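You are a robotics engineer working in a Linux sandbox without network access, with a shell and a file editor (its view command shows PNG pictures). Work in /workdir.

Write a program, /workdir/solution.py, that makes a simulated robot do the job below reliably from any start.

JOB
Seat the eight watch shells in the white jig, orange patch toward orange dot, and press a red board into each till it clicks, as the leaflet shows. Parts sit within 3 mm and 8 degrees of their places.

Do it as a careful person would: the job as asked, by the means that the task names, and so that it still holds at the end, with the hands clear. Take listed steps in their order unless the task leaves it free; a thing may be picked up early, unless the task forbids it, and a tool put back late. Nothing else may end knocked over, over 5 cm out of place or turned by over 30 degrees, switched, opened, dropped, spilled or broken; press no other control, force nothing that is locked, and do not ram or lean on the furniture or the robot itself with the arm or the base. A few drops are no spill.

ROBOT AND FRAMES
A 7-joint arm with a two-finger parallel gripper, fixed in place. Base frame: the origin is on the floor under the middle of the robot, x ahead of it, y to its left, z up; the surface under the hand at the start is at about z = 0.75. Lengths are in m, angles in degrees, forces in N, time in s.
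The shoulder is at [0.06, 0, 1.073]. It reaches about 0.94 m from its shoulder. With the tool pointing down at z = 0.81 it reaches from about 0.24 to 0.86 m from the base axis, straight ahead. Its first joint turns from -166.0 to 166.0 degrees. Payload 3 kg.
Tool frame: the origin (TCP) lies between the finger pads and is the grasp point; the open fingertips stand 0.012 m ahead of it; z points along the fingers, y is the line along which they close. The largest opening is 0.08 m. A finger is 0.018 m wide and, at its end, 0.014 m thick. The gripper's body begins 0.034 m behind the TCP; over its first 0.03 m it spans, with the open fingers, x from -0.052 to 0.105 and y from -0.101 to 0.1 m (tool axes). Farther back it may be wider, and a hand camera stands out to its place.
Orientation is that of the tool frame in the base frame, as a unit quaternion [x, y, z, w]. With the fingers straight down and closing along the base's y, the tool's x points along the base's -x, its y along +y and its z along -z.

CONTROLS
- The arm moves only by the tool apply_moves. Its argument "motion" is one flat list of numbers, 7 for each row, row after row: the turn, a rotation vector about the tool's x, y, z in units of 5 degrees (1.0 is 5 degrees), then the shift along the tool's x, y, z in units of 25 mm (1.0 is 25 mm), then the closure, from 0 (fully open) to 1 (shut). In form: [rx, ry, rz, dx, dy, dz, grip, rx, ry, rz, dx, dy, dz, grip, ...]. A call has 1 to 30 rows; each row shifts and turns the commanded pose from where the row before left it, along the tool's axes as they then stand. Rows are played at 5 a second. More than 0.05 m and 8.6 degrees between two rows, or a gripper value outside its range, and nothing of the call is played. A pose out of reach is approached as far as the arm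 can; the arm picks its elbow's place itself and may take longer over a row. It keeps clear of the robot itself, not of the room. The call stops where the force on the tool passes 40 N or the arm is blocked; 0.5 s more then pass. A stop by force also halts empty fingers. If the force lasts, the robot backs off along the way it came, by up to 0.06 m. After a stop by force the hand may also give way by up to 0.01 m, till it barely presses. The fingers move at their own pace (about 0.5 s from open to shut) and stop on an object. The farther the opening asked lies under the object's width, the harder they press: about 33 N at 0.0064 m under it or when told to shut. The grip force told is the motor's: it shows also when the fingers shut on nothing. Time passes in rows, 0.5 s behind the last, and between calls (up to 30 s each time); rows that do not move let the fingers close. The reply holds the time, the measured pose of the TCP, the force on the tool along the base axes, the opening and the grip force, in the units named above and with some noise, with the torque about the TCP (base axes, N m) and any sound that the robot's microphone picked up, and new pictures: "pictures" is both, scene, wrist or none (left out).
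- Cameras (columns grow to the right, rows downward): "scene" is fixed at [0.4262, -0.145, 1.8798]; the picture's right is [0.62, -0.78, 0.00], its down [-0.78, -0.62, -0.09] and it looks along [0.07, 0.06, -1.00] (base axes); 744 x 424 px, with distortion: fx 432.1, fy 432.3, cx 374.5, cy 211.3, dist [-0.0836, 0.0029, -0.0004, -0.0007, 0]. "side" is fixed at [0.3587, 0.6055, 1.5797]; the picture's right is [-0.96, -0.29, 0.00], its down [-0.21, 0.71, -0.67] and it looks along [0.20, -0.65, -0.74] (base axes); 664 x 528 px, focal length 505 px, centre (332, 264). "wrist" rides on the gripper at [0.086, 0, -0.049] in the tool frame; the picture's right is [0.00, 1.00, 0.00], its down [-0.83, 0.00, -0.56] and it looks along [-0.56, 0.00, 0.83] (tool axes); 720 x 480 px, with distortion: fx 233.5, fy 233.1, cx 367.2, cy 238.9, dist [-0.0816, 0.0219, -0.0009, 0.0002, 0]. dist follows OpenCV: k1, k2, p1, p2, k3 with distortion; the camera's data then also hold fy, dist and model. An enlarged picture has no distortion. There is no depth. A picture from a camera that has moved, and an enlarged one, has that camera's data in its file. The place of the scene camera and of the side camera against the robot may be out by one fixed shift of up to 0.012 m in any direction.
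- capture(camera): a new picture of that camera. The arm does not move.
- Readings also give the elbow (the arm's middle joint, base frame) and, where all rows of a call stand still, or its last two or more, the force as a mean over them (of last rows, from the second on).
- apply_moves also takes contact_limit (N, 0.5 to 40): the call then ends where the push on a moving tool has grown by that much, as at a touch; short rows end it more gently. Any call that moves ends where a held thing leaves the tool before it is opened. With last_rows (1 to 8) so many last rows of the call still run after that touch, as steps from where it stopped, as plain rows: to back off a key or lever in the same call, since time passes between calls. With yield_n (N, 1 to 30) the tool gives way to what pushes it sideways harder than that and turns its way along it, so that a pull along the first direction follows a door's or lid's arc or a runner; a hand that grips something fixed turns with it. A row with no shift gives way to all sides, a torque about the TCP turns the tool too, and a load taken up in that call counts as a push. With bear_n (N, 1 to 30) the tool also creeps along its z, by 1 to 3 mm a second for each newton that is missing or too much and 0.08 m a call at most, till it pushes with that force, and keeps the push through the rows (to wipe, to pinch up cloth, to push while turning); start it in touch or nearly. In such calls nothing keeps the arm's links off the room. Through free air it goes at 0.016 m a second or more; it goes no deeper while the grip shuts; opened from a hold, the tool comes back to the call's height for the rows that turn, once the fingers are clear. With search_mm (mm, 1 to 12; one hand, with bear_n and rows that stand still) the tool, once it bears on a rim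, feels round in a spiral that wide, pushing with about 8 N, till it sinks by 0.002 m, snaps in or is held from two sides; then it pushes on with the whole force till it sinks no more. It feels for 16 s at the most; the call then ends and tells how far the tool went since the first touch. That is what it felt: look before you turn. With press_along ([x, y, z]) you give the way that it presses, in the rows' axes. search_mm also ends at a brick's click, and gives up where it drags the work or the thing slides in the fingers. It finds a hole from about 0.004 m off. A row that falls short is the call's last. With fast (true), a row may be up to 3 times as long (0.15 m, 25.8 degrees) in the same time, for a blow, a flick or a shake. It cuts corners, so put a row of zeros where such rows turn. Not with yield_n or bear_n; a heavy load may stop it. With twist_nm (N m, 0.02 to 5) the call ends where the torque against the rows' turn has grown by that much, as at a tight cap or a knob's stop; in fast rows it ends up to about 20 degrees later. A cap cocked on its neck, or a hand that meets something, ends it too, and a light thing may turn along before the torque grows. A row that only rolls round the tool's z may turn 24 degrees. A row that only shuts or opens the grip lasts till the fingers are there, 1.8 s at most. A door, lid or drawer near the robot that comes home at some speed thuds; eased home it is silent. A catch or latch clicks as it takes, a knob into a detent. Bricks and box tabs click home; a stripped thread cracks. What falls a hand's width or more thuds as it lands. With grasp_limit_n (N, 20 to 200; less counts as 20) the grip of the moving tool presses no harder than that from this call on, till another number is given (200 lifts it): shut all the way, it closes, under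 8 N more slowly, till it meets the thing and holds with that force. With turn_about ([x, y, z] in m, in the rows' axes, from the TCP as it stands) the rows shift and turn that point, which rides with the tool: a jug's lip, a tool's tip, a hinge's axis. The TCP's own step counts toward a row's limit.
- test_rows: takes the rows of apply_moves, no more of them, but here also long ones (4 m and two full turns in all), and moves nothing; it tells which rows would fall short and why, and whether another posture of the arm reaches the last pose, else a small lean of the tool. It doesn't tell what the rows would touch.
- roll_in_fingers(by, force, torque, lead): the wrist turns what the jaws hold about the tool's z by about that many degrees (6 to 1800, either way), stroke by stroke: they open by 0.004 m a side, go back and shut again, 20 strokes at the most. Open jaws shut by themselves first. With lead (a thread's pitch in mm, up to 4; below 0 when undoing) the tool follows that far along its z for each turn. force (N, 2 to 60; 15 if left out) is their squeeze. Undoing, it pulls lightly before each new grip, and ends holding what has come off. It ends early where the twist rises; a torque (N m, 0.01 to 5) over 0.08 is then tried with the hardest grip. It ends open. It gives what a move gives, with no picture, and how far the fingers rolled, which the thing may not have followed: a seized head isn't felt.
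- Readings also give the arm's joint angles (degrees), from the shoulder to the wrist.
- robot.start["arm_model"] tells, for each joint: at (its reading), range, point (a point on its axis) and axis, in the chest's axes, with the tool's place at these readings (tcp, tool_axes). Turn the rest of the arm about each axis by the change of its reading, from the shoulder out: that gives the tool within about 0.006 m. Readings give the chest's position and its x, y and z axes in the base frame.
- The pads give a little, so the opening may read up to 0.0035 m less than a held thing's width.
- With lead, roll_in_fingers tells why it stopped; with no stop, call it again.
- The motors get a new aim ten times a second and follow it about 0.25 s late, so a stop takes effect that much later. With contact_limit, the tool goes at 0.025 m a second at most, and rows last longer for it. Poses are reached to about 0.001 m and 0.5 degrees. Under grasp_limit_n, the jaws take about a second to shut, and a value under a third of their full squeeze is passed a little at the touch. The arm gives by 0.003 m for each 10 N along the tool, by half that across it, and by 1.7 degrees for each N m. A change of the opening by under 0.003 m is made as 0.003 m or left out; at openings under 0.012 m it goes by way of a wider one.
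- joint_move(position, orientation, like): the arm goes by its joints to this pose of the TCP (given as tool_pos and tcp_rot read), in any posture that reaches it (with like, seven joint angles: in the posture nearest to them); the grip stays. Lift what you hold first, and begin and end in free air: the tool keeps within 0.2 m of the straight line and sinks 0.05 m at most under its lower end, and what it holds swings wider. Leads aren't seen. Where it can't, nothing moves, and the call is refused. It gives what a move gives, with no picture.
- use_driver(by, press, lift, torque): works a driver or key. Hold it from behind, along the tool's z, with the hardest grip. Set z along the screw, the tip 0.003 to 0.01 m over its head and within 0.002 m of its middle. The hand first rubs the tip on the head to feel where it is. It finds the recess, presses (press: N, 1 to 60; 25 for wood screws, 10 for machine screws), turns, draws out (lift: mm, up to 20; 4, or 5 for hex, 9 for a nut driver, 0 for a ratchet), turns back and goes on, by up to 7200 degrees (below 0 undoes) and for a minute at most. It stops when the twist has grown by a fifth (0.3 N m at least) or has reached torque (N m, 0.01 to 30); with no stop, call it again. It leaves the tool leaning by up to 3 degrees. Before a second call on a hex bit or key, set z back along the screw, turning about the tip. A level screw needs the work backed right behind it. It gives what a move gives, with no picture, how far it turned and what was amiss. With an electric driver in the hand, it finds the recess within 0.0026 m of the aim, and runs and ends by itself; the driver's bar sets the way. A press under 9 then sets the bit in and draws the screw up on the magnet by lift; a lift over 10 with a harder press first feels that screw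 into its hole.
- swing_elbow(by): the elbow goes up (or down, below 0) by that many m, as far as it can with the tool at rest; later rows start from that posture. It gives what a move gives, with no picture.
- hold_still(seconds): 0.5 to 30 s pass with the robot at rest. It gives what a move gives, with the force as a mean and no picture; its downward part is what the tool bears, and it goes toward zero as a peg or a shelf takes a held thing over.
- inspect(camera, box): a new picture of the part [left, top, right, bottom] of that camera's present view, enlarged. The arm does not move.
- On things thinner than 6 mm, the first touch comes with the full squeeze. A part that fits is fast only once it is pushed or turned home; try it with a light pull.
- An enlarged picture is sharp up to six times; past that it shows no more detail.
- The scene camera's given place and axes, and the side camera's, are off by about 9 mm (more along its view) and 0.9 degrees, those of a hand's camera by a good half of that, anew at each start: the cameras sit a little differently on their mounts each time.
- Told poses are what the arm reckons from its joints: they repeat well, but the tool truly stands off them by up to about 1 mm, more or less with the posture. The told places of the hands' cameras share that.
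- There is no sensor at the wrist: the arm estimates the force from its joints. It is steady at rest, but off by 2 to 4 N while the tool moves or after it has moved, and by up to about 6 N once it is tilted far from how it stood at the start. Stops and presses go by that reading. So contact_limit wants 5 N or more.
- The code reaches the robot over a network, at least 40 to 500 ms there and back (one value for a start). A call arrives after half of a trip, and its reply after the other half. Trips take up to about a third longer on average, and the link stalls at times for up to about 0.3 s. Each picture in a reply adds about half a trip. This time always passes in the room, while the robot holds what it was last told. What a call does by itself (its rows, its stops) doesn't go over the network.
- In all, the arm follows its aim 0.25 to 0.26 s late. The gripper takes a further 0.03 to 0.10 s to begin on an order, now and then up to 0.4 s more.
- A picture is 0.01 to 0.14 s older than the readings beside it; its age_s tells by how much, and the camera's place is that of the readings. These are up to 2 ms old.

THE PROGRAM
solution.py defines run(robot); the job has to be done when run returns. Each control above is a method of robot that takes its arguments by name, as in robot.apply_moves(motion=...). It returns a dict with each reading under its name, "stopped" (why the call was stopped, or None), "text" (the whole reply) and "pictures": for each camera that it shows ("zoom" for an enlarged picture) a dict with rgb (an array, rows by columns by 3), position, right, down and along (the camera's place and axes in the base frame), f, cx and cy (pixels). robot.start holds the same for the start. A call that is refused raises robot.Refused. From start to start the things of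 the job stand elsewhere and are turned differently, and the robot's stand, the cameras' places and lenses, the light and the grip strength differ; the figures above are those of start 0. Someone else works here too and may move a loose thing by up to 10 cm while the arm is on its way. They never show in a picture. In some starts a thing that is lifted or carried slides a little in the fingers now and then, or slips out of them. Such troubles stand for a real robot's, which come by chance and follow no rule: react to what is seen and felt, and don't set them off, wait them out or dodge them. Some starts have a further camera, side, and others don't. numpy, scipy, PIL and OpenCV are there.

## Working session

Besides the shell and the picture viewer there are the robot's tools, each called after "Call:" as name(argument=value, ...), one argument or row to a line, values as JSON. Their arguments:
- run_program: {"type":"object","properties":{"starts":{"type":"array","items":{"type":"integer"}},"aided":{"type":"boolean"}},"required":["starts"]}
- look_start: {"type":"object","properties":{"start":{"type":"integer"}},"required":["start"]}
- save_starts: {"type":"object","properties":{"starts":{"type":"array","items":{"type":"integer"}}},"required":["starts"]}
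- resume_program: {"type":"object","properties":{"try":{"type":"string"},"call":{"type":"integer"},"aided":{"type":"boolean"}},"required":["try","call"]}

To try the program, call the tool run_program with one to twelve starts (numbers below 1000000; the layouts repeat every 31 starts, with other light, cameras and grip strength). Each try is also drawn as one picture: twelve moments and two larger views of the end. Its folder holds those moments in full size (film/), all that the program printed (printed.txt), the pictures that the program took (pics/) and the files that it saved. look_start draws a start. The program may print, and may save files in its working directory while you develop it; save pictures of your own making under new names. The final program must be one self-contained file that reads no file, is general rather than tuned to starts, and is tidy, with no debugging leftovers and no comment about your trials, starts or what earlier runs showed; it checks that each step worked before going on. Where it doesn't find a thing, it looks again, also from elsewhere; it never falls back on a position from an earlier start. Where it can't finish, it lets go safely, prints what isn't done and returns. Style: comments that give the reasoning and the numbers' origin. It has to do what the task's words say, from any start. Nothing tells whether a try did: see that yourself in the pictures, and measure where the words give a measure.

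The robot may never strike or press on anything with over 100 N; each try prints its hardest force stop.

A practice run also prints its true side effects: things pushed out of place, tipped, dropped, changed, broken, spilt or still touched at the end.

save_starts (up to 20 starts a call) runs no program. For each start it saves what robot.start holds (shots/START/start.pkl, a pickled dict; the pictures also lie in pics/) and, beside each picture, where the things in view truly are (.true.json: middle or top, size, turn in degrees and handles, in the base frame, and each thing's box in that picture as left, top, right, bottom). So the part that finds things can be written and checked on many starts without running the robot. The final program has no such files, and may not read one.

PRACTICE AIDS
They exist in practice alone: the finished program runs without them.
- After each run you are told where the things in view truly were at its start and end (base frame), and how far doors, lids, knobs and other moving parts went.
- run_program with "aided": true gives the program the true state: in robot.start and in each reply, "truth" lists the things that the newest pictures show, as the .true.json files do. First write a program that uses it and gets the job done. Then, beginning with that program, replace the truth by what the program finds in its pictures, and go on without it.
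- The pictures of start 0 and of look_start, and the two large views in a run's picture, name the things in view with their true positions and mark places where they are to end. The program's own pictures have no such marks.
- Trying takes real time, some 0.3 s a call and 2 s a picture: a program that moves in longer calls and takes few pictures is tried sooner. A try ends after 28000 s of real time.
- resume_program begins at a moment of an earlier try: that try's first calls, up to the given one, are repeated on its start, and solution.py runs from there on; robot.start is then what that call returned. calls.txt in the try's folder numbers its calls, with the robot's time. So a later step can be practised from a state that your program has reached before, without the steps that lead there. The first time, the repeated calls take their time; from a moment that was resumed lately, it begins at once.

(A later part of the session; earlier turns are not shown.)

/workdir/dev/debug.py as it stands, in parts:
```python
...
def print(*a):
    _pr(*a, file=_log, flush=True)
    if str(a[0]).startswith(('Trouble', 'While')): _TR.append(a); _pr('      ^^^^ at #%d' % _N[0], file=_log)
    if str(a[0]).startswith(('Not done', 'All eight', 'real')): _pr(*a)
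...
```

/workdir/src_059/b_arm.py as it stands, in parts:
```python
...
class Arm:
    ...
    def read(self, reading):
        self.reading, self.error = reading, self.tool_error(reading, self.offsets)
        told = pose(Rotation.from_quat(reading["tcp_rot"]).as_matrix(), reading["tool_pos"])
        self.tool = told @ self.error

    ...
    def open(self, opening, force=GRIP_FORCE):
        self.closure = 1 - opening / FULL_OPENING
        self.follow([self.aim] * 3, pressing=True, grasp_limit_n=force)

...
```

View /tmp/m.png

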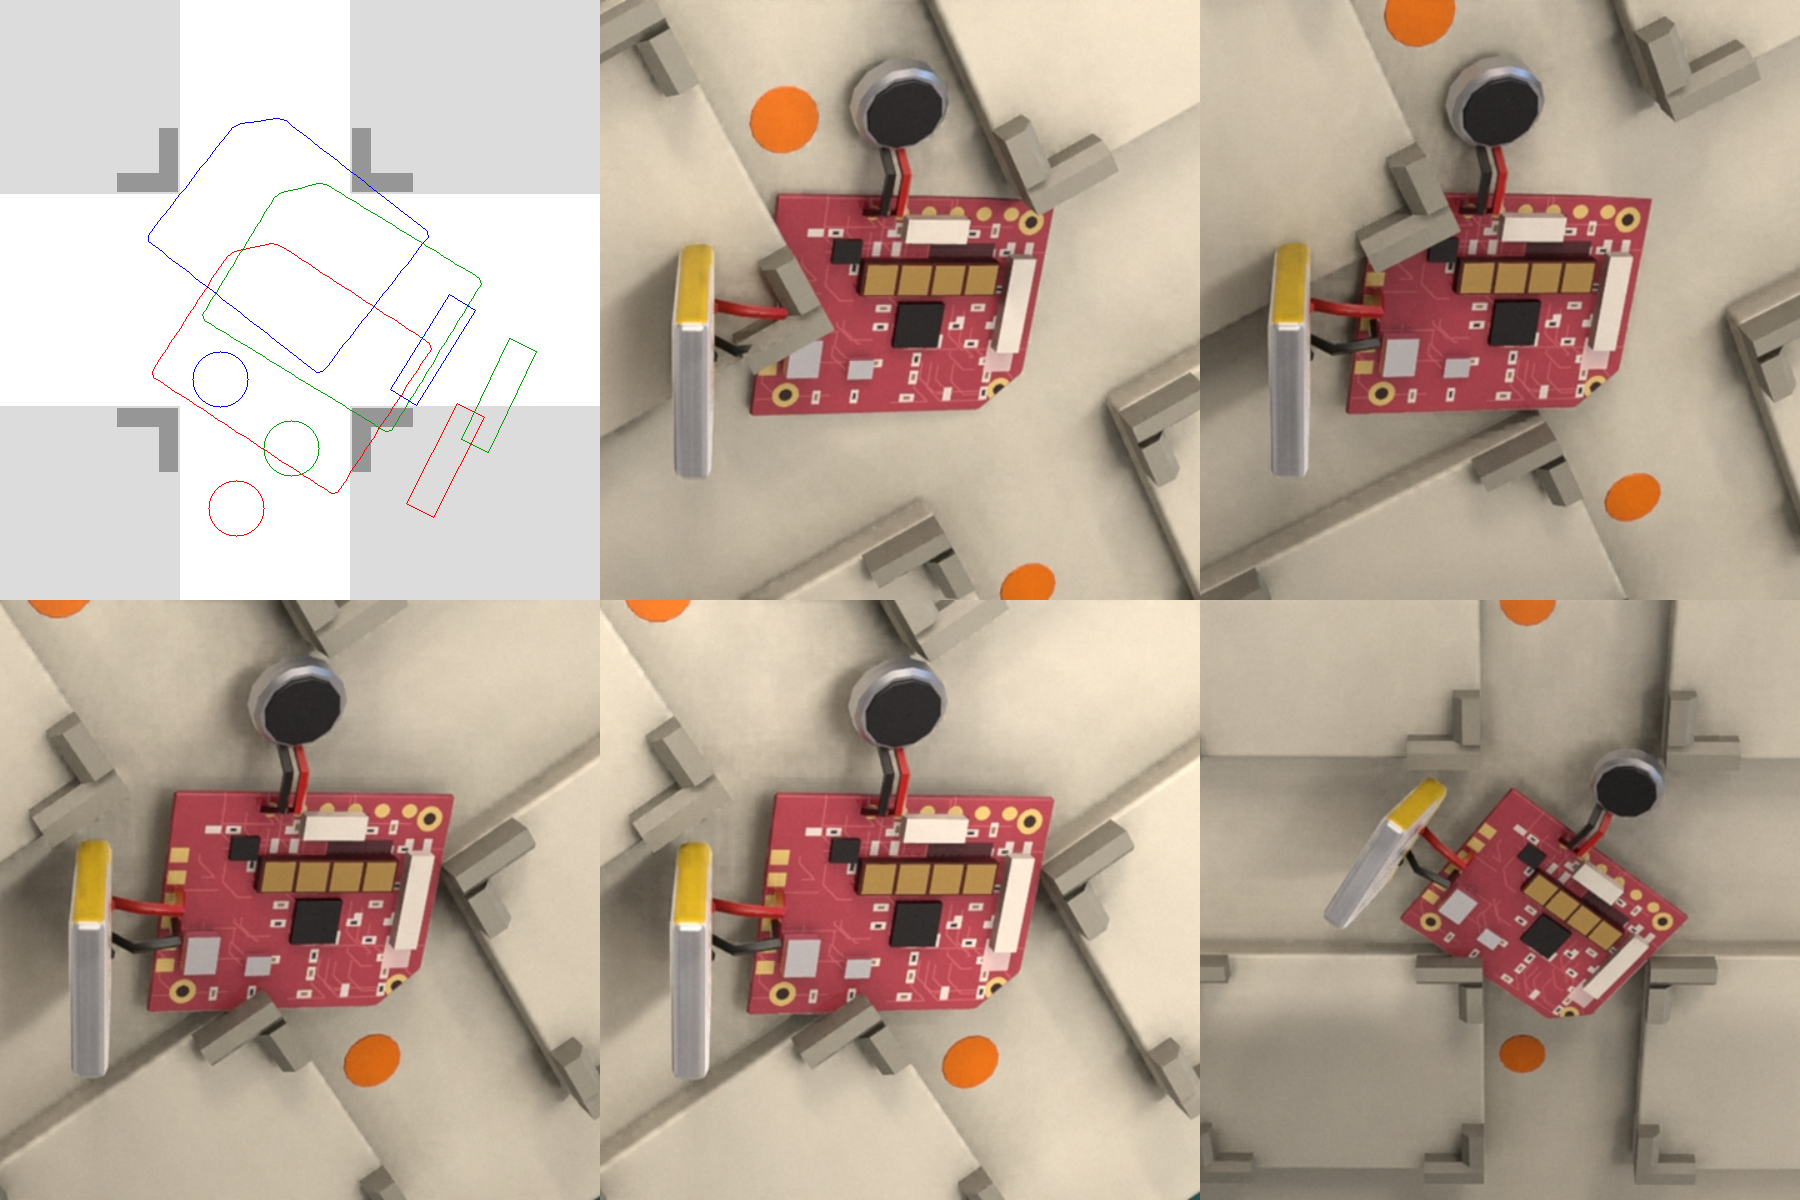

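```bash
cd /workdir && for d in runs/*_start{12,43,74,105,136,167,198,229,353}; do echo $d $(ls $d/pics 2>/dev/null | wc -l); done | awk '$2>0'; df -h /workdir | tail -1; for f in t7 t7p t8 t9 t10; do echo "#### $f"; cat dev/$f.py | cut -c1-220 | head -40; done
```

```text
/dev/vda        252G  7.2G   74G   9% /
#### t7
def work_loose(self):
    arm = self.arm; R = self.jig[:3, :3]
    def where(tag):
        ok = self.check_load(); L = inv(self.jig) @ arm.tool @ self.load.pose
        print('@@', '%.0f' % arm.reading['time_s'], tag, _p(L), 'n', (L[:2,2]*57).round(1), 'motor', (carry(L, [(0.005,-0.022,0.003)])[0]*1000).round(1), 'F', (-np.array(arm.reading['ft_force']) @ R).round(0), 'w %.1f' %
        if wedged(L) < -MM: raise StopIteration
        return L
    arm.open(0, force=200); print('@@ grip', arm.reading['gripper_force'])
    S = [where('start')]; held = self.load.pose
    def go(f, lead0=(0,0,0), n=1, yaw=None):
        for _ in range(n):
            lead = lead0 if yaw is None else (*lead0[:2], int(np.clip(yaw - heading(S[0][:3,0]), -abs(lead0[2]), abs(lead0[2]))))
            turned = R @ Rotation.from_rotvec(lead, degrees=True).as_matrix() @ (S[0] @ inv(held))[:3,:3]
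            for i in range(5):
                lack = (R @ np.array(f, float) + arm.reading['ft_force']) / 4 * MM
                goal = pose(turned, arm.aim[:3, 3] + lack / max(1, norm(lack) / (2.5 * MM)))
                arm.follow(line(arm.aim, goal, MM, least=5), pressing=True)
            S[0] = where('%s%s' % (f, lead))
    k = int(np.argmin([norm(np.array(self.robot.start['tool_pos'][:2]) - p) for p in ((0.3923, -0.1102), (0.3801, -0.0668), (0.4797, 0.2245), (0.486, -0.068), (0.4348, 0.2152), (0.3402, -0.3457), (0.4127, -0.2548), (0.40
    try:
        for a in PLANS[k]: go(*a)
        go((0,0,0))
    except StopIteration:
        return
    self.release(); raise Trouble('stuck')
Job.work_loose = work_loose
_sg = Terrain.sightings
Terrain.sightings = lambda s, v: [(k, p) for k, p in _sg(s, v) if k is BOARD and norm(p - s.jig[:3, 3]) < 0.1]
def _run(robot):
    job = Job(robot); job.find_jig(); job.survey()
    try:
        job.pick(job.in_the_way()); job.check_load(); job.set_aside(); print('@@ done')
    except Trouble as t:
        print('Trouble', t); job.free_hand()
#### t7p
PLANS = [
 [((14,-27,0),(0,0,5),10,-85), ((24,-12,0),(0,0,7),4,-92)],
 [((14,-27,0),(0,0,5),10,-83), ((24,-12,0),(0,0,7),4,-92)],
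 [((14,-27,0),(0,0,5),10,-81), ((24,-12,0),(0,0,7),4,-92)],
 None,
 [((18,-30,0),(0,0,5),10,-87), ((28,-12,0),(0,0,7),4,-92)],
]
#### t8

def _run(robot):
    arm = Arm.__new__(Arm); arm.robot, arm.reading = robot, robot.start; arm.aim = arm.tool; arm.closure = 1; arm.clicked = False
    arm.first_picture = robot.capture(camera="wrist")["pictures"]["wrist"]; arm.mount = inv(arm.tool) @ View(arm.first_picture).told
    arm.correction = np.array([[0.9999337008171159, 0.0011753069109129836, 0.011454807892386372, 9.695840591175384e-05], [-0.001197504860839273, 0.9999974182099202, 0.0019312057378930842, -0.0029801966701312726], [-0.011
    a = arm.tool; g = shift(0.624, 0.159, 0.7786) @ spin('z', -90)
    for i in range(1, 15):
        b = arm.tool
        arm.follow([shift(0.0002, 0.0003, -0.0005 * i) @ a], pressing=True)
        f = locate(arm.close_up(g[:3, 3], 0.03), BOARD, arm.tool @ inv(b) @ g, 0.012); g = g if f is None else f
        _pr(i, arm.reading['time_s'], arm.reading['tool_pos'], arm.reading['ft_force'], _p(f), (arm.reading['stopped'] or '')[:70])
#### t9
_sg = Terrain.sightings
def _few(s, v):
    S = _sg(s, v); out = []
    for kind in (SHELL, BOARD):
        out += sorted([(k, p) for k, p in S if k is kind and not np.all(abs(carry(inv(s.jig), [p])[0,:2]) < (0.19, 0.11))], key=lambda e: norm(e[1] - v.pose[:3, 3]))[:1]
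    return out
Terrain.sightings = _few
def _run(robot):
    job = Job(robot); arm = job.arm; job.find_jig(); job.survey(); nest = 4
    rng = np.random.default_rng(int(abs(arm.correction[0, 3]) * 1e9))
    job.pick(job.loose(SHELL)); job.check_load(); job.put_in(nest)
    job.pick(job.loose(BOARD)); job.check_load()
    if not job.fits_as_held(nest): job.pick([job.set_aside()]); job.check_load()
    first = job.load.pose
    for i in range(120):
        if i % 5 == 0: seat = job.find_seat(BOARD, nest); arm.move(shift(z=0.013) @ seat @ inv(job.load.pose)); job.check_load()
        n = _N[0]; goal = seat @ inv(job.load.pose)
        arm.settle(shift(z=0.0057) @ goal); H = inv(seat) @ arm.tool @ job.load.pose; n = _N[0] - n
        arm.follow([shift(z=0.0005) @ goal] * 2, pressing=True)
        st, F = arm.reading['stopped'] or '', arm.reading['ft_force']; before = job.load.pose; seen = job.check_load()
        L0, L = inv(seat) @ arm.tool @ before, inv(seat) @ arm.tool @ job.load.pose
        print('@@', 0, *(L0[:3, 3] / MM).round(2), *(L[:3, 3] / MM).round(2), round(tilt(L0), 2), round(heading(L0[:3, 0]), 2), int(seen), int(arm.clicked), *(H[:3, 3] / MM).round(2), n, '|', st[:70])
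        if arm.clicked: break
        if apart(first, job.load.pose)[0] > 5 * MM or apart(first, job.load.pose)[1] > 8:
            job.rise(0.03); job.pick([job.set_aside()]); job.check_load(); first = job.load.pose; seat = job.find_seat(BOARD, nest); arm.move(shift(z=0.013) @ seat @ inv(job.load.pose))
_run2 = _run
def _run(robot):
    try: _run2(robot)
    except Trouble as t: print('Trouble', t)
#### t10
# far boards: place, push outward, pick
_sg = Terrain.sightings
Terrain.sightings = lambda s, v: [(k, p) for k, p in _sg(s, v) if k is BOARD]
_wrap(Job, 'slide', lambda r, s, b: '@@ SLID %s -> %s' % (_p(b.pose), _p(r.pose)))
def _gr(r, s, part):
    L = inv(part.pose) @ s.arm.tool
    return '@@ GRASP w %.1f z %s x %s spare %s' % (s.arm.opening*1000, L[:3,2].round(2), L[:3,0].round(2), np.round(posture(s.arm.tool),3))
_wrap(Job, 'grasp', _gr)
_wrap(Arm, 'bear', lambda r, s, t, f: '@@ depth %.1f %.1f F %s' % ((t-s.aim)[2,3]*1000, (t-s.tool)[2,3]*1000, s.reading['ft_force']))
def _put(job, frame):
    for _ in range(3):
        tool = frame @ inv(job.load.pose)
        if np.isfinite(strain(tool)) and np.isfinite(job.terrain.crowding(carry(tool, job.hand()) + 4*MM*UP, job.heights())): break
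        raise Trouble('cannot put')
    job.travel(shift(z=0.03) @ tool); job.check_load()
    job.arm.move(shift(z=0.012) @ frame @ inv(job.load.pose)); job.arm.feel(frame @ inv(job.load.pose), MM)
    return job.leave()
def _push(job, board, move):
    arm = job.arm
    touches = carry(board.pose, [*lattice((-10, -2, 7), (-7, 0, 7), [BOARD_TOP / MM]), BOARD.motor + (0, 5 * MM, 1.5 * MM)])
    tools = np.concatenate([shift(*touch) @ spin("z", np.arange(0, 360, 10)) @ DOWN @ spin("y", pitch) for touch in touches for pitch in range(12, 49, 6)]) @ shift(9 * MM, 0, -TIP)
    points, heights = hand_points(0), job.heights(); M = shift(*move)
    i, c = cheapest(strain(tools) + strain(shift(z=-4*MM) @ M @ tools), lambda i: job.terrain.crowding(np.vstack([carry(tools[i], points), carry(M @ tools[i], points)]), heights))
    if i is None: raise Trouble('cannot push')
    tool = tools[i]; arm.open(0); job.travel(shift(z=.03) @ tool); arm.feel(shift(z=5*MM) @ tool)
    f0 = np.array(arm.reading['ft_force'])
    arm.bear(tool, 7); pressed = arm.aim; f1 = np.array(arm.reading['ft_force']) - f0
    arm.follow(line(pressed, M @ pressed, 4*MM), pressing=True); f2 = np.array(arm.reading['ft_force']) - f0
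    job.rise(.03); job.parts.remove(board)
    b = job.note(BOARD, job.look_at(BOARD, board.place + move))
    print('@@ PUSH touch', (carry(inv(board.pose) @ tool, [(-9*MM,0,TIP)])[0]/MM).round(), 'tilt %.0f' % (180-tilt(tool)), 'F', f1.round(1), f2.round(1), 'move', (np.array(move)/MM).round(), 'err', None if b is None else
    if b is None: raise Trouble('lost')
    return b
def _run(robot):
    job = Job(robot); job.find_jig(); job.survey()
    rng = np.random.default_rng(int(abs(job.arm.correction[0,3])*1e7))
    near = carry(job.jig, [(.33, .13, -PLATE)])[0]
    b = min([p for p in job.loose(BOARD) if p not in job.in_the_way()], key=lambda p: norm(p.place - near))
    for k in range(12):
        try:
```

```bash
cd /workdir && for d in runs/022_start* runs/023_start* runs/024_start* runs/025_start12; do echo "== $d"; grep -h "@@" $d/log.txt $d/printed.txt 2>/dev/null | cut -c1-130 | awk 'NR<=5'; done | head -90
```

```text
== runs/022_start105
@@ grip 25.6
@@ 70 start [ 68.9 -14.8  -0.4] yaw -79.1 tilt 3.0 n [2.9 0.6] motor [ 48.5 -23.9   3.7] F [ 0.  4. -0.] w 2.6 h [-0.  8.] 
@@ 78 (-16, 16, 4)(0, 0, -6) [ 68.5 -15.3  -0.1] yaw -84.0 tilt 2.8 n [ 2.7 -0.6] motor [ 47.3 -22.6   3.8] F [-13.  15.   3.] w 3
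@@ 86 (-16, 16, 4)(0, 0, -6) [ 68.9 -16.5  -0.3] yaw -87.8 tilt 2.8 n [ 2.8 -0.6] motor [ 47.3 -22.3   3.7] F [-14.  18.   4.] w 3
@@ 94 (-16, 16, 4)(0, 0, -6) [ 68.5 -17.8  -0.2] yaw -92.0 tilt 2.8 n [ 2.7 -0.7] motor [ 46.5 -22.1   3.8] F [-13.  18.   2.] w 3
== runs/022_start12
@@ grip 28.6
@@ 87 start [ 68.6 -15.1  -0.3] yaw -78.8 tilt 3.3 n [3.2 0.9] motor [ 48.2 -24.2   4. ] F [1. 3. 1.] w 2.7 h [0. 7.] 
@@ 96 (-20, 8, 0)(0, 0, -6) [ 68.7 -15.6  -0.3] yaw -84.9 tilt 2.9 n [ 2.8 -0.5] motor [ 47.4 -22.6   3.7] F [-16.   8.   1.] w 2.
@@ 105 (-20, 8, 0)(0, 0, -6) [ 68.6 -17.6  -0.3] yaw -90.3 tilt 3.0 n [ 2.8 -0.9] motor [ 46.8 -22.6   3.7] F [-18.   8.   2.] w 2
@@ 114 (-20, 8, 0)(0, 0, -6) [ 68.5 -19.4  -0.1] yaw -95.7 tilt 3.0 n [ 2.8 -0.8] motor [ 46.3 -22.3   4. ] F [-19.   8.   1.] w 2
== runs/022_start136
== runs/022_start167
@@ grip 27.7
@@ 88 start [ 69.3 -14.6  -0.3] yaw -79.4 tilt 3.1 n [3.  0.8] motor [ 48.8 -23.5   3.9] F [-0.  3. -1.] w 2.7 h [0. 7.] 
@@ 96 (0, -26, 0)(0, 0, -6) [ 69.4 -15.6  -0.3] yaw -84.6 tilt 3.1 n [ 3.  -0.6] motor [ 48.1 -22.7   3.7] F [  2. -26.   1.] w 2.
@@ 104 (0, -26, 0)(0, 0, -6) [ 69.5 -17.4  -0.4] yaw -90.9 tilt 3.0 n [ 2.8 -0.8] motor [ 47.6 -22.2   3.7] F [  2. -29.   2.] w 2
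@@ 112 (0, -26, 0)(0, 0, 0) [ 69.  -19.   -0.2] yaw -92.1 tilt 3.2 n [ 3.1 -0.8] motor [ 47.  -23.2   3.9] F [ -0. -27.  -0.] w 2.
== runs/022_start198
@@ grip 37.8
@@ 78 start [ 68.9 -14.6  -0.3] yaw -79.2 tilt 3.2 n [3.  0.9] motor [ 48.4 -23.5   4. ] F [4. 1. 1.] w 2.5 h [1. 7.] 
@@ 87 (-14, 0, 0)(0, 0, -6) [ 68.8 -15.3  -0.2] yaw -85.6 tilt 2.9 n [ 2.8 -0.7] motor [ 47.4 -22.1   3.8] F [-11.   2.   1.] w 2.
@@ 95 (-14, 0, 0)(0, 0, -5) [ 68.7 -17.3  -0.1] yaw -90.9 tilt 3.0 n [ 2.9 -0.6] motor [ 46.8 -22.    4. ] F [-13.   0.   1.] w 2.
@@ 103 (-14, 0, 0)(0, 0, 0) [ 68.9 -18.   -0.2] yaw -92.7 tilt 2.9 n [ 2.9 -0.6] motor [ 46.9 -22.    3.8] F [-13.   1.  -0.] w 2.
== runs/022_start229
== runs/022_start43
@@ grip 27.0
@@ 78 start [ 69.2 -14.7  -0.4] yaw -79.1 tilt 3.2 n [3.1 0.7] motor [ 48.7 -23.8   3.9] F [ 2.  3. -2.] w 2.6 h [1. 8.] 
@@ 87 (-14, 20, 0)(0, 0, -6) [ 69.3 -14.7  -0.3] yaw -83.4 tilt 3.0 n [ 2.9 -0.7] motor [ 48.2 -22.2   3.7] F [-11.  21.  -2.] w 2
@@ 96 (-14, 20, 0)(0, 0, -6) [ 69.2 -15.8  -0.4] yaw -86.7 tilt 2.9 n [ 2.8 -0.7] motor [ 47.7 -22.2   3.6] F [-12.  20.   0.] w 2
@@ 105 (-14, 20, 0)(0, 0, -6) [ 68.9 -17.1  -0.4] yaw -90.5 tilt 2.9 n [ 2.8 -0.8] motor [ 47.  -22.    3.6] F [-11.  22.  -1.] w 
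== runs/022_start74
@@ grip 30.7
@@ 90 start [ 68.9 -14.9  -0.4] yaw -79.2 tilt 3.2 n [3.  1.1] motor [ 48.4 -23.9   3.8] F [-3.  3. -1.] w 2.5 h [-1.  9.] 
@@ 99 (-25, 0, 0)(0, 0, -6) [ 68.6 -15.3  -0.3] yaw -84.4 tilt 2.9 n [ 2.8 -0.3] motor [ 47.4 -22.4   3.8] F [-22.  -1.   1.] w 2.
@@ 108 (-25, 0, 0)(0, 0, -6) [ 68.8 -17.5  -0.3] yaw -90.5 tilt 3.1 n [ 3.  -0.6] motor [ 47.  -22.3   3.8] F [-23.   0.   1.] w 2
@@ 117 (-25, 0, 0)(0, 0, -6) [ 68.7 -19.1  -0.3] yaw -96.0 tilt 2.9 n [ 2.9 -0.5] motor [ 46.5 -21.8   3.8] F [-24.  -0.  -1.] w 2
== runs/023_start12
@@ touch [ 31.58540331 -34.08718858  16.01066102] [-0.5, -0.4, -0.3]
@@ 81 22 [ 68.9 -15.6  -0.4] yaw -80.3 tilt 3.2 n [3.1 1. ] motor [ 48.3 -24.1   3.9] F [14. -2.  2.] tool [ 35.4 -33.8  16.5] 
@@ 90 22 [ 68.5 -16.2  -0.5] yaw -82.2 tilt 3.2 n [3.2 0.6] motor [ 47.6 -24.1   3.7] F [ 4.  1. -5.] tool [ 46.6 -33.5  19.2] 
@@ 99 22 [ 68.5 -16.2  -0.3] yaw -84.9 tilt 3.0 n [ 2.9 -0.5] motor [ 47.3 -23.2   3.7] F [20.  2. -6.] tool [ 46.8 -33.4  19.1] 
@@ 108 29 [ 68.5 -16.6  -0.5] yaw -86.5 tilt 3.2 n [ 3.1 -0.4] motor [ 47.  -22.9   3.6] F [30. -0. -7.] tool [ 46.8 -33.4  19.2] 
== runs/023_start136
@@ grip 42.1
@@ 85 start [ 68.7 -14.9  -0.2] yaw -79.3 tilt 3.1 n [3.  0.9] motor [ 48.2 -23.9   4. ] F [ 1.  4. -1.] w 2.5 h [1. 7.] 
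@@ 94 (36, 0, 0)(0, 0, -6) [ 69.  -15.   -0.4] yaw -81.6 tilt 3.2 n [3.2 0.5] motor [ 48.1 -23.1   3.8] F [28.  3.  0.] w 2.6 h [1
@@ 103 (36, 0, 0)(0, 0, -4) [ 69.5 -15.4  -0.4] yaw -80.3 tilt 3.3 n [3.2 0.9] motor [ 48.8 -24.    3.9] F [35. -1.  0.] w 2.9 h [
@@ 112 (36, 0, 0)(0, 0, -5) [ 69.4 -16.2  -0.5] yaw -80.1 tilt 3.2 n [3.  1.1] motor [ 48.8 -24.8   3.8] F [36. -1.  0.] w 2.9 h [
== runs/023_start198
@@ grip 37.3
@@ 78 start [ 69.1 -14.8  -0. ] yaw -79.2 tilt 3.2 n [3.1 0.9] motor [ 48.6 -23.8   4.2] F [ 1.  5. -1.] w 2.5 h [0. 7.] 
@@ 86 (33, 0, -14)(0, 0, -8) [ 68.9 -15.1   0.1] yaw -82.6 tilt 3.5 n [3.5 0.1] motor [ 47.9 -22.8   4.4] F [ 26.   7. -13.] w 3.1
@@ 94 (33, 0, -14)(0, 0, -5) [ 69.2 -15.1  -0.2] yaw -82.6 tilt 3.4 n [3.4 0. ] motor [ 48.3 -22.9   4.1] F [ 32.   2. -13.] w 2.8
@@ 102 (33, 0, -14)(0, 0, -5) [ 69.1 -15.3   0. ] yaw -82.8 tilt 3.5 n [3.5 0.2] motor [ 48.1 -23.    4.4] F [ 31.  -1. -12.] w 2.
== runs/023_start43
@@ touch [ 32.11912862 -33.06279866  16.16508702] [0.6, -0.2, 0.7]
@@ 83 36 [ 69.7 -15.7  -0.3] yaw -80.1 tilt 3.1 n [2.9 1. ] motor [ 49.1 -24.4   3.9] F [12. -1. -1.] tool [ 36.  -33.1  17.1] 
@@ 92 36 [ 69.2 -15.9  -0.4] yaw -82.1 tilt 3.3 n [3.2 0.7] motor [ 48.3 -23.8   3.9] F [12.  1. -7.] tool [ 47.6 -32.7  19.6] 
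@@ 102 36 [ 69.3 -16.1  -0.4] yaw -84.2 tilt 3.1 n [ 3.1 -0.2] motor [ 48.1 -23.3   3.7] F [13. -1. -8.] tool [ 55.9 -32.4  19.8] 
@@ 111 36 [ 69.2 -15.9   0. ] yaw -84.7 tilt 3.0 n [ 3.  -0.2] motor [ 48.  -22.9   4.1] F [30.  1. -8.] tool [ 58.4 -32.3  19.8] 
== runs/024_start12
@@ grip 29.4
@@ 77 start [ 69.  -14.6  -0.7] yaw -79.5 tilt 3.2 n [2.9 1.1] motor [ 48.5 -23.5   3.5] F [ 1.  5. -3.] w 2.6 h [-1. 10.] 
@@ 86 (14, -27, 0)(0, 0, -5) [ 69.1 -15.4  -0.3] yaw -83.1 tilt 3.0 n [ 2.9 -0.1] motor [ 48.  -23.    3.8] F [ 12. -24.   2.] w 2
@@ 94 (14, -27, 0)(0, 0, -1) [ 69.4 -15.6  -0.5] yaw -83.3 tilt 3.0 n [3. 0.] motor [ 48.3 -23.2   3.6] F [ 14. -26.   0.] w 2.4 h
@@ 103 (14, -27, 0)(0, 0, -1) [ 69.5 -16.1  -0.5] yaw -83.3 tilt 3.0 n [ 3.  -0.2] motor [ 48.4 -23.7   3.6] F [ 14. -26.   0.] w 
== runs/024_start136
@@ grip 41.9
@@ 83 start [ 68.7 -14.6  -0.2] yaw -79.2 tilt 3.2 n [3.1 0.7] motor [ 48.2 -23.6   4. ] F [-1.  4. -3.] w 2.5 h [1. 7.] 
@@ 92 (18, -30, 0)(0, 0, -5) [ 69.3 -15.3  -0.4] yaw -82.9 tilt 2.8 n [ 2.8 -0.3] motor [ 48.3 -23.    3.6] F [ 13. -25.   0.] w 2
@@ 101 (18, -30, 0)(0, 0, -4) [ 69.  -16.7  -0.3] yaw -85.7 tilt 3.0 n [ 2.9 -0.6] motor [ 47.7 -23.4   3.7] F [ 18. -28.  -2.] w 
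@@ 110 (18, -30, 0)(0, 0, -1) [ 69.1 -18.2  -0.3] yaw -86.2 tilt 2.9 n [ 2.8 -0.5] motor [ 47.7 -24.7   3.7] F [ 18. -30.  -1.] w 
== runs/024_start74
@@ grip 31.1
@@ 97 start [ 68.9 -14.5  -0.1] yaw -79.2 tilt 3.7 n [3.5 1. ] motor [ 48.4 -23.5   4.3] F [ 0.  5. -4.] w 2.5 h [-1.  9.] 
@@ 106 (14, -27, 0)(0, 0, -1) [ 69.2 -15.   -0.6] yaw -80.4 tilt 3.2 n [3.  1.1] motor [ 48.6 -23.6   3.6] F [ 12. -22.   0.] w 2.
@@ 114 (14, -27, 0)(0, 0, 0) [ 69.6 -17.   -0.6] yaw -80.5 tilt 3.3 n [3.1 1.1] motor [ 49.  -25.5   3.7] F [ 14. -28.  -0.] w 2.5
@@ 123 (14, -27, 0)(0, 0, 0) [ 69.6 -19.5  -0.1] yaw -80.4 tilt 3.6 n [3.2 1.5] motor [ 49.  -28.    4.3] F [ 15. -25.  -0.] w 2.5
== runs/025_start12
```

```bash
cd /workdir && python3 - <<'E'
import glob,re
import numpy as np
for s in (12,43,74,105,136,167,198,229,353):
  for d in sorted(glob.glob('runs/*_start%d'%s)):
    t=''
    for n in ('log.txt','printed.txt'):
        try: t+=open(d+'/'+n).read()
        except: pass
    rows=re.findall(r'@@.*?\[ *([-\d.]+) +([-\d.]+) +([-\d.]+) *\] yaw ([-\d.]+) tilt ([\d.]+)',t)
    if not rows: continue
    a=np.array(rows,float); a=a[abs(a[:,0]-69)<40]
    if not len(a): continue
    tags=[]
    for g in re.findall(r'@@ \d+ (\(.*?\))\((.*?)\)',t):
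        k=g[0].replace(' ','')+'/'+g[1].replace(' ','')
        if not tags or tags[-1].split('/')[0]!=k.split('/')[0]: tags.append(k)
    print(d[5:],len(a),'x',a[:,0].min(),a[:,0].max(),'y',a[:,1].min(),a[:,1].max(),'yaw',a[:,3].min(),a[:,3].max(),'tilt',a[:,4].max(),' '.join(tags[:7]))
E
grep "@@" runs/024_start74/log.txt | cut -c1-140
```

```text
014_start12 18 x 68.2 69.2 y -16.7 -14.9 yaw -79.9 -77.7 tilt 3.7 
015_start12 15 x 60.7 68.7 y -21.7 -14.2 yaw -91.8 -78.3 tilt 23.3 
017_start12 7 x 68.5 69.0 y -14.7 -14.5 yaw -82.6 -79.6 tilt 3.5 
018_start12 34 x 68.5 69.0 y -18.1 -15.1 yaw -93.1 -79.1 tilt 4.7 
020_start12 8 x 68.1 69.0 y -15.3 -13.3 yaw -79.5 -77.2 tilt 3.5 (0,12,12)/-4,0,0 (0,18,18)/-8,0,0 (12,18,18)/-10,0,0 (0,0,0)/0,0,0
022_start12 18 x 68.3 68.9 y -19.6 -15.1 yaw -96.2 -78.8 tilt 3.3 (-20,8,0)/0,0,-6 (-12,22,0)/0,0,1 (0,0,0)/0,0,0
023_start12 10 x 68.5 68.9 y -18.4 -15.6 yaw -91.3 -80.3 tilt 3.2 
024_start12 16 x 69.0 69.7 y -31.2 -14.6 yaw -86.5 -79.5 tilt 3.3 (14,-27,0)/0,0,-5 (24,-12,0)/0,0,-6 (0,0,0)/0,0,0
027_start12 8 x 69.0 69.2 y -19.3 -15.1 yaw -95.7 -79.0 tilt 3.8 
020_start43 11 x 69.1 69.9 y -26.3 -14.9 yaw -89.0 -79.3 tilt 3.4 (0,-30,0)/0,0,0 (22,-10,0)/0,0,-4 (18,0,10)/0,8,0 (0,0,0)/0,0,0
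022_start43 18 x 68.7 69.4 y -19.1 -14.7 yaw -96.1 -79.1 tilt 3.2 (-14,20,0)/0,0,-6 (0,0,0)/0,0,0
023_start43 8 x 68.9 70.9 y -16.1 -14.7 yaw -85.8 -3.9 tilt 24.8 
020_start74 11 x 68.5 69.3 y -14.7 -12.0 yaw -79.3 -75.8 tilt 3.6 (15,0,0)/0,0,5 (15,20,0)/0,0,3 (18,0,10)/0,8,0 (0,0,0)/0,0,0
022_start74 18 x 68.6 69.1 y -19.7 -14.9 yaw -96.5 -79.2 tilt 3.2 (-25,0,0)/0,0,-6 (-10,24,4)/0,0,1 (0,0,0)/0,0,0
024_start74 14 x 68.9 70.1 y -22.0 -14.5 yaw -80.5 -79.1 tilt 3.9 (14,-27,0)/0,0,-1 (24,-12,0)/0,0,-7
020_start105 9 x 68.8 69.1 y -14.4 -13.7 yaw -79.3 -78.2 tilt 3.5 (20,0,-22)/0,0,0 (18,0,10)/0,8,0 (0,0,0)/0,0,0
022_start105 18 x 68.5 68.9 y -19.5 -14.8 yaw -95.9 -79.1 tilt 3.0 (-16,16,4)/0,0,-6 (0,0,0)/0,0,0
020_start136 11 x 68.4 68.8 y -15.8 -13.8 yaw -85.1 -79.6 tilt 3.3 (0,32,0)/0,0,-5 (-12,28,0)/0,0,-5 (0,0,0)/0,0,0
023_start136 9 x 68.7 70.1 y -20.3 -14.9 yaw -81.6 -79.2 tilt 3.3 (36,0,0)/0,0,-6 (0,0,0)/0,0,0
024_start136 16 x 68.7 70.7 y -36.1 -14.6 yaw -88.5 -79.2 tilt 3.5 (18,-30,0)/0,0,-5 (28,-12,0)/0,0,-6 (0,0,0)/0,0,0
022_start167 8 x 69.0 69.5 y -21.6 -14.6 yaw -92.6 -79.4 tilt 3.2 (0,-26,0)/0,0,-6 (16,0,20)/0,0,0 (18,14,20)/-4,0,0
022_start198 9 x 68.7 69.0 y -18.3 -14.6 yaw -94.3 -79.2 tilt 3.2 (-14,0,0)/0,0,-6 (14,0,18)/0,0,0 (14,18,18)/-4,0,0 (0,0,0)/0,0,0
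023_start198 9 x 68.9 69.4 y -15.3 -14.8 yaw -83.5 -79.2 tilt 3.5 (33,0,-14)/0,0,-8 (0,0,0)/0,0,0
041_start353 8 x 68.9 69.1 y -19.5 -14.9 yaw -95.7 -78.7 tilt 4.0 
@@ grip 31.1
@@ 97 start [ 68.9 -14.5  -0.1] yaw -79.2 tilt 3.7 n [3.5 1. ] motor [ 48.4 -23.5   4.3] F [ 0.  5. -4.] w 2.5 h [-1.  9.] 
@@ 106 (14, -27, 0)(0, 0, -1) [ 69.2 -15.   -0.6] yaw -80.4 tilt 3.2 n [3.  1.1] motor [ 48.6 -23.6   3.6] F [ 12. -22.   0.] w 2.5 h [-1. 1
@@ 114 (14, -27, 0)(0, 0, 0) [ 69.6 -17.   -0.6] yaw -80.5 tilt 3.3 n [3.1 1.1] motor [ 49.  -25.5   3.7] F [ 14. -28.  -0.] w 2.5 h [-1. 10
@@ 123 (14, -27, 0)(0, 0, 0) [ 69.6 -19.5  -0.1] yaw -80.4 tilt 3.6 n [3.2 1.5] motor [ 49.  -28.    4.3] F [ 15. -25.  -0.] w 2.5 h [-1.  9
@@ 132 (14, -27, 0)(0, 0, 0) [ 70.1 -21.5  -1. ] yaw -79.9 tilt 3.5 n [3.2 1.3] motor [ 49.5 -30.2   3.3] F [ 12. -27.  -0.] w 2.5 h [-2. 10
@@ 141 (14, -27, 0)(0, 0, -1) [ 70.1 -21.8  -1. ] yaw -79.2 tilt 3.6 n [3.3 1.4] motor [ 49.6 -30.7   3.4] F [ 14. -26.  -0.] w 2.5 h [-2. 1
@@ 150 (14, -27, 0)(0, 0, -1) [ 69.9 -21.7  -0.9] yaw -79.2 tilt 3.3 n [2.9 1.5] motor [ 49.4 -30.6   3.4] F [ 14. -26.   0.] w 2.5 h [-2. 1
@@ 159 (14, -27, 0)(0, 0, -1) [ 69.8 -21.6  -0.8] yaw -79.3 tilt 3.5 n [3.  1.7] motor [ 49.3 -30.5   3.6] F [ 15. -27.   0.] w 2.5 h [-1. 1
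@@ 168 (14, -27, 0)(0, 0, -1) [ 69.9 -21.5  -1. ] yaw -79.4 tilt 3.4 n [3.  1.6] motor [ 49.3 -30.3   3.3] F [ 15. -27.   0.] w 2.5 h [-1. 1
@@ 177 (14, -27, 0)(0, 0, -1) [ 69.7 -22.   -0.4] yaw -79.2 tilt 3.7 n [3.1 1.9] motor [ 49.2 -30.9   4.1] F [ 14. -25.  -1.] w 2.5 h [-1. 1
@@ 186 (14, -27, 0)(0, 0, -1) [ 69.9 -22.   -0.8] yaw -79.1 tilt 3.6 n [3.1 1.8] motor [ 49.4 -30.9   3.6] F [ 13. -27.   0.] w 2.5 h [-1. 1
@@ 195 (24, -12, 0)(0, 0, -7) [ 69.7 -22.   -0.4] yaw -79.9 tilt 3.6 n [3.  1.9] motor [ 49.1 -30.6   4. ] F [ 23. -13.  -2.] w 3.4 h [-0. 1
@@ 204 (24, -12, 0)(0, 0, -7) [ 69.7 -21.9  -0.4] yaw -79.8 tilt 3.9 n [3.4 1.9] motor [ 49.1 -30.6   4.2] F [ 24. -12.  -0.] w 3.6 h [-0. 1
@@ 213 (24, -12, 0)(0, 0, -7) [ 69.6 -22.   -0.2] yaw -79.7 tilt 3.7 n [3.3 1.7] motor [ 49.1 -30.7   4.3] F [ 10. -14.  -2.] w 2.8 h [ 9. 1
```

```bash
cd /workdir && for d in 015_start12 023_start43 020_start74 024_start136; do echo == $d; cat runs/$d/log.txt runs/$d/printed.txt 2>/dev/null | grep "@@" | cut -c1-150; done
```

```text
== 015_start12
@@ 79.1 start [ 68.5 -15.4  -0.4] yaw -79.0 tilt 3.3 n [3.  1.3] ['35,-35:2.0', '105,-35:1.8'] F [1. 4. 2.] M [-0.1  -0.1   0.07] w 2.9 18.6 
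@@ 89.6 pull (0, 20, 0) [ 68.1 -14.4  -0.5] yaw -78.7 tilt 3.4 n [3.2 1. ] ['35,-35:2.1', '105,-35:1.5'] F [ 0. 21. -1.] M [-0.02 -0.14  0.  ] w 2.7 2
@@ 94.8   held [ 68.4 -14.2  -0.1] yaw -78.3 tilt 3.4 n [3.1 1.3] ['35,-35:1.8', '105,-35:1.9'] F [-1. 18. -1.] M [-0.02 -0.17 -0.08] w 2.7 29.4 
@@ 104.1 pull (0, -20, 0) [ 68.2 -15.1  -0.4] yaw -80.0 tilt 3.5 n [3.4 0.9] ['35,-35:2.1', '105,-35:1.3'] F [ -0. -17.   2.] M [-0.13 -0.12  0.31] w 
@@ 109.3   held [ 68.5 -16.1  -0.4] yaw -80.2 tilt 3.2 n [3.  1.1] ['35,-35:2.0', '105,-35:1.6'] F [  0. -15.   2.] M [-0.15 -0.1   0.35] w 2.7 28.8 
@@ 114.9 relaxed [ 68.6 -16.2  -0.3] yaw -79.9 tilt 3.0 n [2.8 0.9] ['35,-35:1.9', '105,-35:1.7'] F [ 2. -1. -1.] M [-0.05 -0.17  0.24] w 2.7 28.8 
@@ 131.4 yawed [ 68.7 -17.7  -0.2] yaw -88.9 tilt 3.1 n [ 3.1 -0.4] ['35,-35:1.8', '105,-35:-0.3'] F [-1.  2.  0.] M [-0.15  0.02 -0.37] w 3.2 29.3 
@@ 136.6   held [ 68.5 -18.3  -0.2] yaw -90.8 tilt 3.1 n [ 3.1 -0.5] ['35,-35:2.3', '105,-35:-0.8'] F [ 1.  4. -0.] M [-0.19  0.07 -0.18] w 2.7 29.6 
@@ 139.5 back [ 68.5 -18.3  -0.3] yaw -90.8 tilt 3.0 n [ 2.9 -0.5] ['35,-35:2.3', '105,-35:-0.8'] F [ 2.  1. -1.] M [-0.04 -0.14  0.07] w 2.7 29.1 
@@ 153.3 pull (0, 20, 0) [ 68.5 -17.8  -0.4] yaw -89.5 tilt 3.2 n [ 3.1 -0.3] ['35,-35:2.1', '105,-35:-0.8'] F [ 1. 18.  0.] M [ 0.08 -0.16 -0.18] w 2
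@@ 167.4 pull (0, -20, 0) [ 68.5 -19.   -0.3] yaw -91.8 tilt 3.2 n [ 3.1 -0.4] ['35,-35:2.5', '105,-35:-0.7'] F [  0. -17.   2.] M [-0.14 -0.03  0.29]
@@ 178.8 lift [ 68.5 -19.   -0.2] yaw -91.6 tilt 3.0 n [ 3.  -0.2] ['35,-35:2.5', '105,-35:-0.7'] F [ 1. -3. 13.] M [-0.04 -0.19  0.2 ] w 2.7 28.9 
@@ 195.5 roll [ 64.8 -19.6   1.2] yaw -91.1 tilt 12.6 n [12.4 -0.1] ['35,-35:5.6'] F [ 3.  0. 10.] M [-0.01  0.1   0.02] w 2.7 28.8 UNSEEN
@@ 212.1 roll [ 61.1 -20.2   3.4] yaw -91.2 tilt 22.6 n [21.9 -0.2] ['35,-35:8.5'] F [3. 3. 9.] M [-0.    0.21 -0.06] w 2.7 28.8 UNSEEN
@@ 224.0 pitch [ 60.7 -21.7   1.2] yaw -91.1 tilt 23.3 n [22.   4.9] ['35,-35:8.9'] F [ 1.  4. 11.] M [-0.05  0.01 -0.14] w 2.7 28.4 UNSEEN
== 023_start43
@@ touch [ 32.11912862 -33.06279866  16.16508702] [0.6, -0.2, 0.7]
@@ 83 36 [ 69.7 -15.7  -0.3] yaw -80.1 tilt 3.1 n [2.9 1. ] motor [ 49.1 -24.4   3.9] F [12. -1. -1.] tool [ 36.  -33.1  17.1] 
@@ 92 36 [ 69.2 -15.9  -0.4] yaw -82.1 tilt 3.3 n [3.2 0.7] motor [ 48.3 -23.8   3.9] F [12.  1. -7.] tool [ 47.6 -32.7  19.6] 
@@ 102 36 [ 69.3 -16.1  -0.4] yaw -84.2 tilt 3.1 n [ 3.1 -0.2] motor [ 48.1 -23.3   3.7] F [13. -1. -8.] tool [ 55.9 -32.4  19.8] 
@@ 111 36 [ 69.2 -15.9   0. ] yaw -84.7 tilt 3.0 n [ 3.  -0.2] motor [ 48.  -22.9   4.1] F [30.  1. -8.] tool [ 58.4 -32.3  19.8] 
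@@ 120 36 [ 69.4 -15.3  -0.3] yaw -83.0 tilt 3.2 n [ 3.2 -0.1] motor [ 48.4 -22.9   3.9] F [33.  1. -8.] tool [ 61.1 -32.   19.7] 
@@ 129 36 [ 68.9 -15.6  -0.6] yaw -84.0 tilt 3.3 n [ 3.2 -0.3] motor [ 47.8 -22.8   3.6] F [ 15. -11.  -2.] tool [ 64.  -28.3  21.2] 
@@ 138 36 [ 68.9 -16.   -0.6] yaw -85.8 tilt 3.3 n [ 3.2 -0.4] motor [ 47.6 -22.7   3.6] F [ 12. -10.  -3.] tool [ 74.8 -27.7  21.6] 
@@ 147 36 [ 70.9 -14.7  -0.8] yaw -3.9 tilt 24.8 n [ -9.6 -21.9] motor [ 75.3 -36.4  -5.9] F [ 0.  1. -5.] tool [ 90.5 -31.2  19.6] 
== 020_start74
@@ grip 31.3
@@ 88 start [ 69.  -14.7  -0.3] yaw -79.3 tilt 3.4 n [3.2 1.1] motor [ 48.5 -23.6   4. ] F [ 1.  6. -6.] w 2.5 h [-1.  9.] 
@@ 97 (15, 0, 0)(0, 0, 5) [ 69.3 -14.3  -0.7] yaw -77.6 tilt 3.3 n [3.1 1.1] motor [ 49.  -23.8   3.6] F [13.  0.  0.] w 3.1 h [-1. 10.] 
@@ 106 (15, 0, 0)(0, 0, 5) [ 68.9 -14.2  -0.7] yaw -77.7 tilt 3.1 n [2.9 1.2] motor [ 48.7 -23.7   3.5] F [14. -3.  1.] w 3.4 h [-1. 10.] 
@@ 114 (15, 0, 0)(0, 0, 5) [ 68.6 -14.3  -0.6] yaw -77.6 tilt 3.2 n [3.  1.1] motor [ 48.4 -23.8   3.7] F [14.  1. -0.] w 3.4 h [-0. 10.] 
@@ 123 (15, 0, 0)(0, 0, 5) [ 68.5 -14.5  -0.2] yaw -77.4 tilt 3.5 n [3.1 1.5] motor [ 48.3 -24.1   4.1] F [14.  1. -0.] w 3.4 h [-0.  9.] 
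@@ 132 (15, 20, 0)(0, 0, 3) [ 68.8 -13.4  -0.3] yaw -77.0 tilt 3.4 n [3.1 1.2] motor [ 48.7 -23.1   4. ] F [15. 17. -1.] w 2.8 h [-1.  9.] 
@@ 141 (15, 20, 0)(0, 0, 3) [ 68.6 -12.4  -0.7] yaw -76.2 tilt 3.1 n [2.9 1.1] motor [ 48.6 -22.4   3.6] F [15. 23. -2.] w 2.5 h [-1. 10.] 
@@ 149 (15, 20, 0)(0, 0, 3) [ 68.6 -12.   -0.9] yaw -75.8 tilt 3.3 n [3.1 1.1] motor [ 48.7 -22.2   3.4] F [14. 20.  1.] w 2.8 h [-1. 10.] 
@@ 158 (18, 0, 10)(0, 8, 0) [ 68.6 -13.   -0.6] yaw -76.9 tilt 3.6 n [3.4 1. ] motor [ 48.5 -22.8   3.8] F [17.  0. 10.] w 2.5 h [-0. 10.] 
@@ 167 (18, 0, 10)(0, 8, 0) [ 68.7 -13.3  -0.4] yaw -77.7 tilt 3.3 n [3.1 1.2] motor [ 48.5 -22.8   3.9] F [18. -0. 10.] w 2.5 h [ 0. 10.] 
@@ 176 (0, 0, 0)(0, 0, 0) [ 68.6 -13.8  -0.4] yaw -78.3 tilt 3.5 n [3.3 1. ] motor [ 48.3 -23.1   4. ] F [3. 2. 1.] w 2.5 h [ 1. 11.] 
== 024_start136
@@ grip 41.9
@@ 83 start [ 68.7 -14.6  -0.2] yaw -79.2 tilt 3.2 n [3.1 0.7] motor [ 48.2 -23.6   4. ] F [-1.  4. -3.] w 2.5 h [1. 7.] 
@@ 92 (18, -30, 0)(0, 0, -5) [ 69.3 -15.3  -0.4] yaw -82.9 tilt 2.8 n [ 2.8 -0.3] motor [ 48.3 -23.    3.6] F [ 13. -25.   0.] w 2.3 h [1. 7.] 
@@ 101 (18, -30, 0)(0, 0, -4) [ 69.  -16.7  -0.3] yaw -85.7 tilt 3.0 n [ 2.9 -0.6] motor [ 47.7 -23.4   3.7] F [ 18. -28.  -2.] w 2.5 h [1. 7.] 
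@@ 110 (18, -30, 0)(0, 0, -1) [ 69.1 -18.2  -0.3] yaw -86.2 tilt 2.9 n [ 2.8 -0.5] motor [ 47.7 -24.7   3.7] F [ 18. -30.  -1.] w 2.5 h [1. 8.] 
@@ 119 (18, -30, 0)(0, 0, 0) [ 69.7 -19.7  -0.3] yaw -85.7 tilt 2.9 n [ 2.9 -0.3] motor [ 48.3 -26.4   3.7] F [ 18. -29.   1.] w 2.5 h [0. 8.] 
@@ 128 (18, -30, 0)(0, 0, -1) [ 69.7 -21.3  -0.8] yaw -85.9 tilt 2.8 n [ 2.8 -0.2] motor [ 48.2 -27.8   3.2] F [ 18. -29.   0.] w 2.5 h [0. 8.] 
@@ 136 (18, -30, 0)(0, 0, -1) [ 70.  -22.8  -1. ] yaw -86.1 tilt 2.8 n [ 2.8 -0.1] motor [ 48.5 -29.3   3.1] F [ 17. -31.   1.] w 2.5 h [0. 8.] UNSEEN
@@ 145 (18, -30, 0)(0, 0, 0) [ 69.8 -24.5  -0.7] yaw -85.3 tilt 2.9 n [ 2.9 -0.1] motor [ 48.5 -31.3   3.3] F [ 18. -28.   0.] w 2.5 h [0. 8.] UNSEEN
@@ 154 (18, -30, 0)(0, 0, -1) [ 69.8 -26.8  -0.9] yaw -85.4 tilt 2.9 n [2.9 0.2] motor [ 48.5 -33.5   3.2] F [ 18. -27.  -2.] w 2.5 h [0. 8.] UNSEEN
@@ 163 (18, -30, 0)(0, 0, -1) [ 69.8 -29.1  -0.9] yaw -85.5 tilt 3.0 n [3.  0.4] motor [ 48.4 -35.7   3.2] F [ 17. -27.  -2.] w 2.5 h [0. 8.] UNSEEN
@@ 173 (18, -30, 0)(0, 0, -1) [ 69.6 -29.8  -0.5] yaw -85.3 tilt 3.1 n [3.1 0.1] motor [ 48.2 -36.6   3.6] F [ 11. -21.   0.] w 2.5 h [0. 8.] UNSEEN
@@ 182 (28, -12, 0)(0, 0, -6) [ 70.7 -31.1  -0.7] yaw -88.5 tilt 3.4 n [ 3.4 -0.1] motor [ 49.  -36.7   3.6] F [ 29. -12.   1.] w 2.6 h [0. 8.] UNSEEN
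@@ 191 (28, -12, 0)(0, 0, -3) [ 70.1 -32.7  -0.7] yaw -86.6 tilt 3.5 n [3.4 0.3] motor [ 48.6 -38.9   3.7] F [ 29. -12.   0.] w 2.7 h [0. 8.] 
@@ 200 (28, -12, 0)(0, 0, -5) [ 69.7 -33.7  -0.6] yaw -86.9 tilt 2.9 n [2.9 0.4] motor [ 48.2 -39.9   3.5] F [ 28. -11.  -1.] w 2.7 h [1. 8.] 
@@ 208 (28, -12, 0)(0, 0, -5) [ 69.5 -35.2  -0.6] yaw -87.0 tilt 2.9 n [2.9 0.4] motor [ 48.  -41.4   3.6] F [ 28. -12.   1.] w 2.7 h [1. 8.] 
@@ 218 (0, 0, 0)(0, 0, 0) [ 69.2 -36.1  -0.1] yaw -85.5 tilt 3.1 n [3.  0.4] motor [ 47.8 -42.7   4.1] F [ 5. -1. -0.] w 2.5 h [1. 8.] 
```

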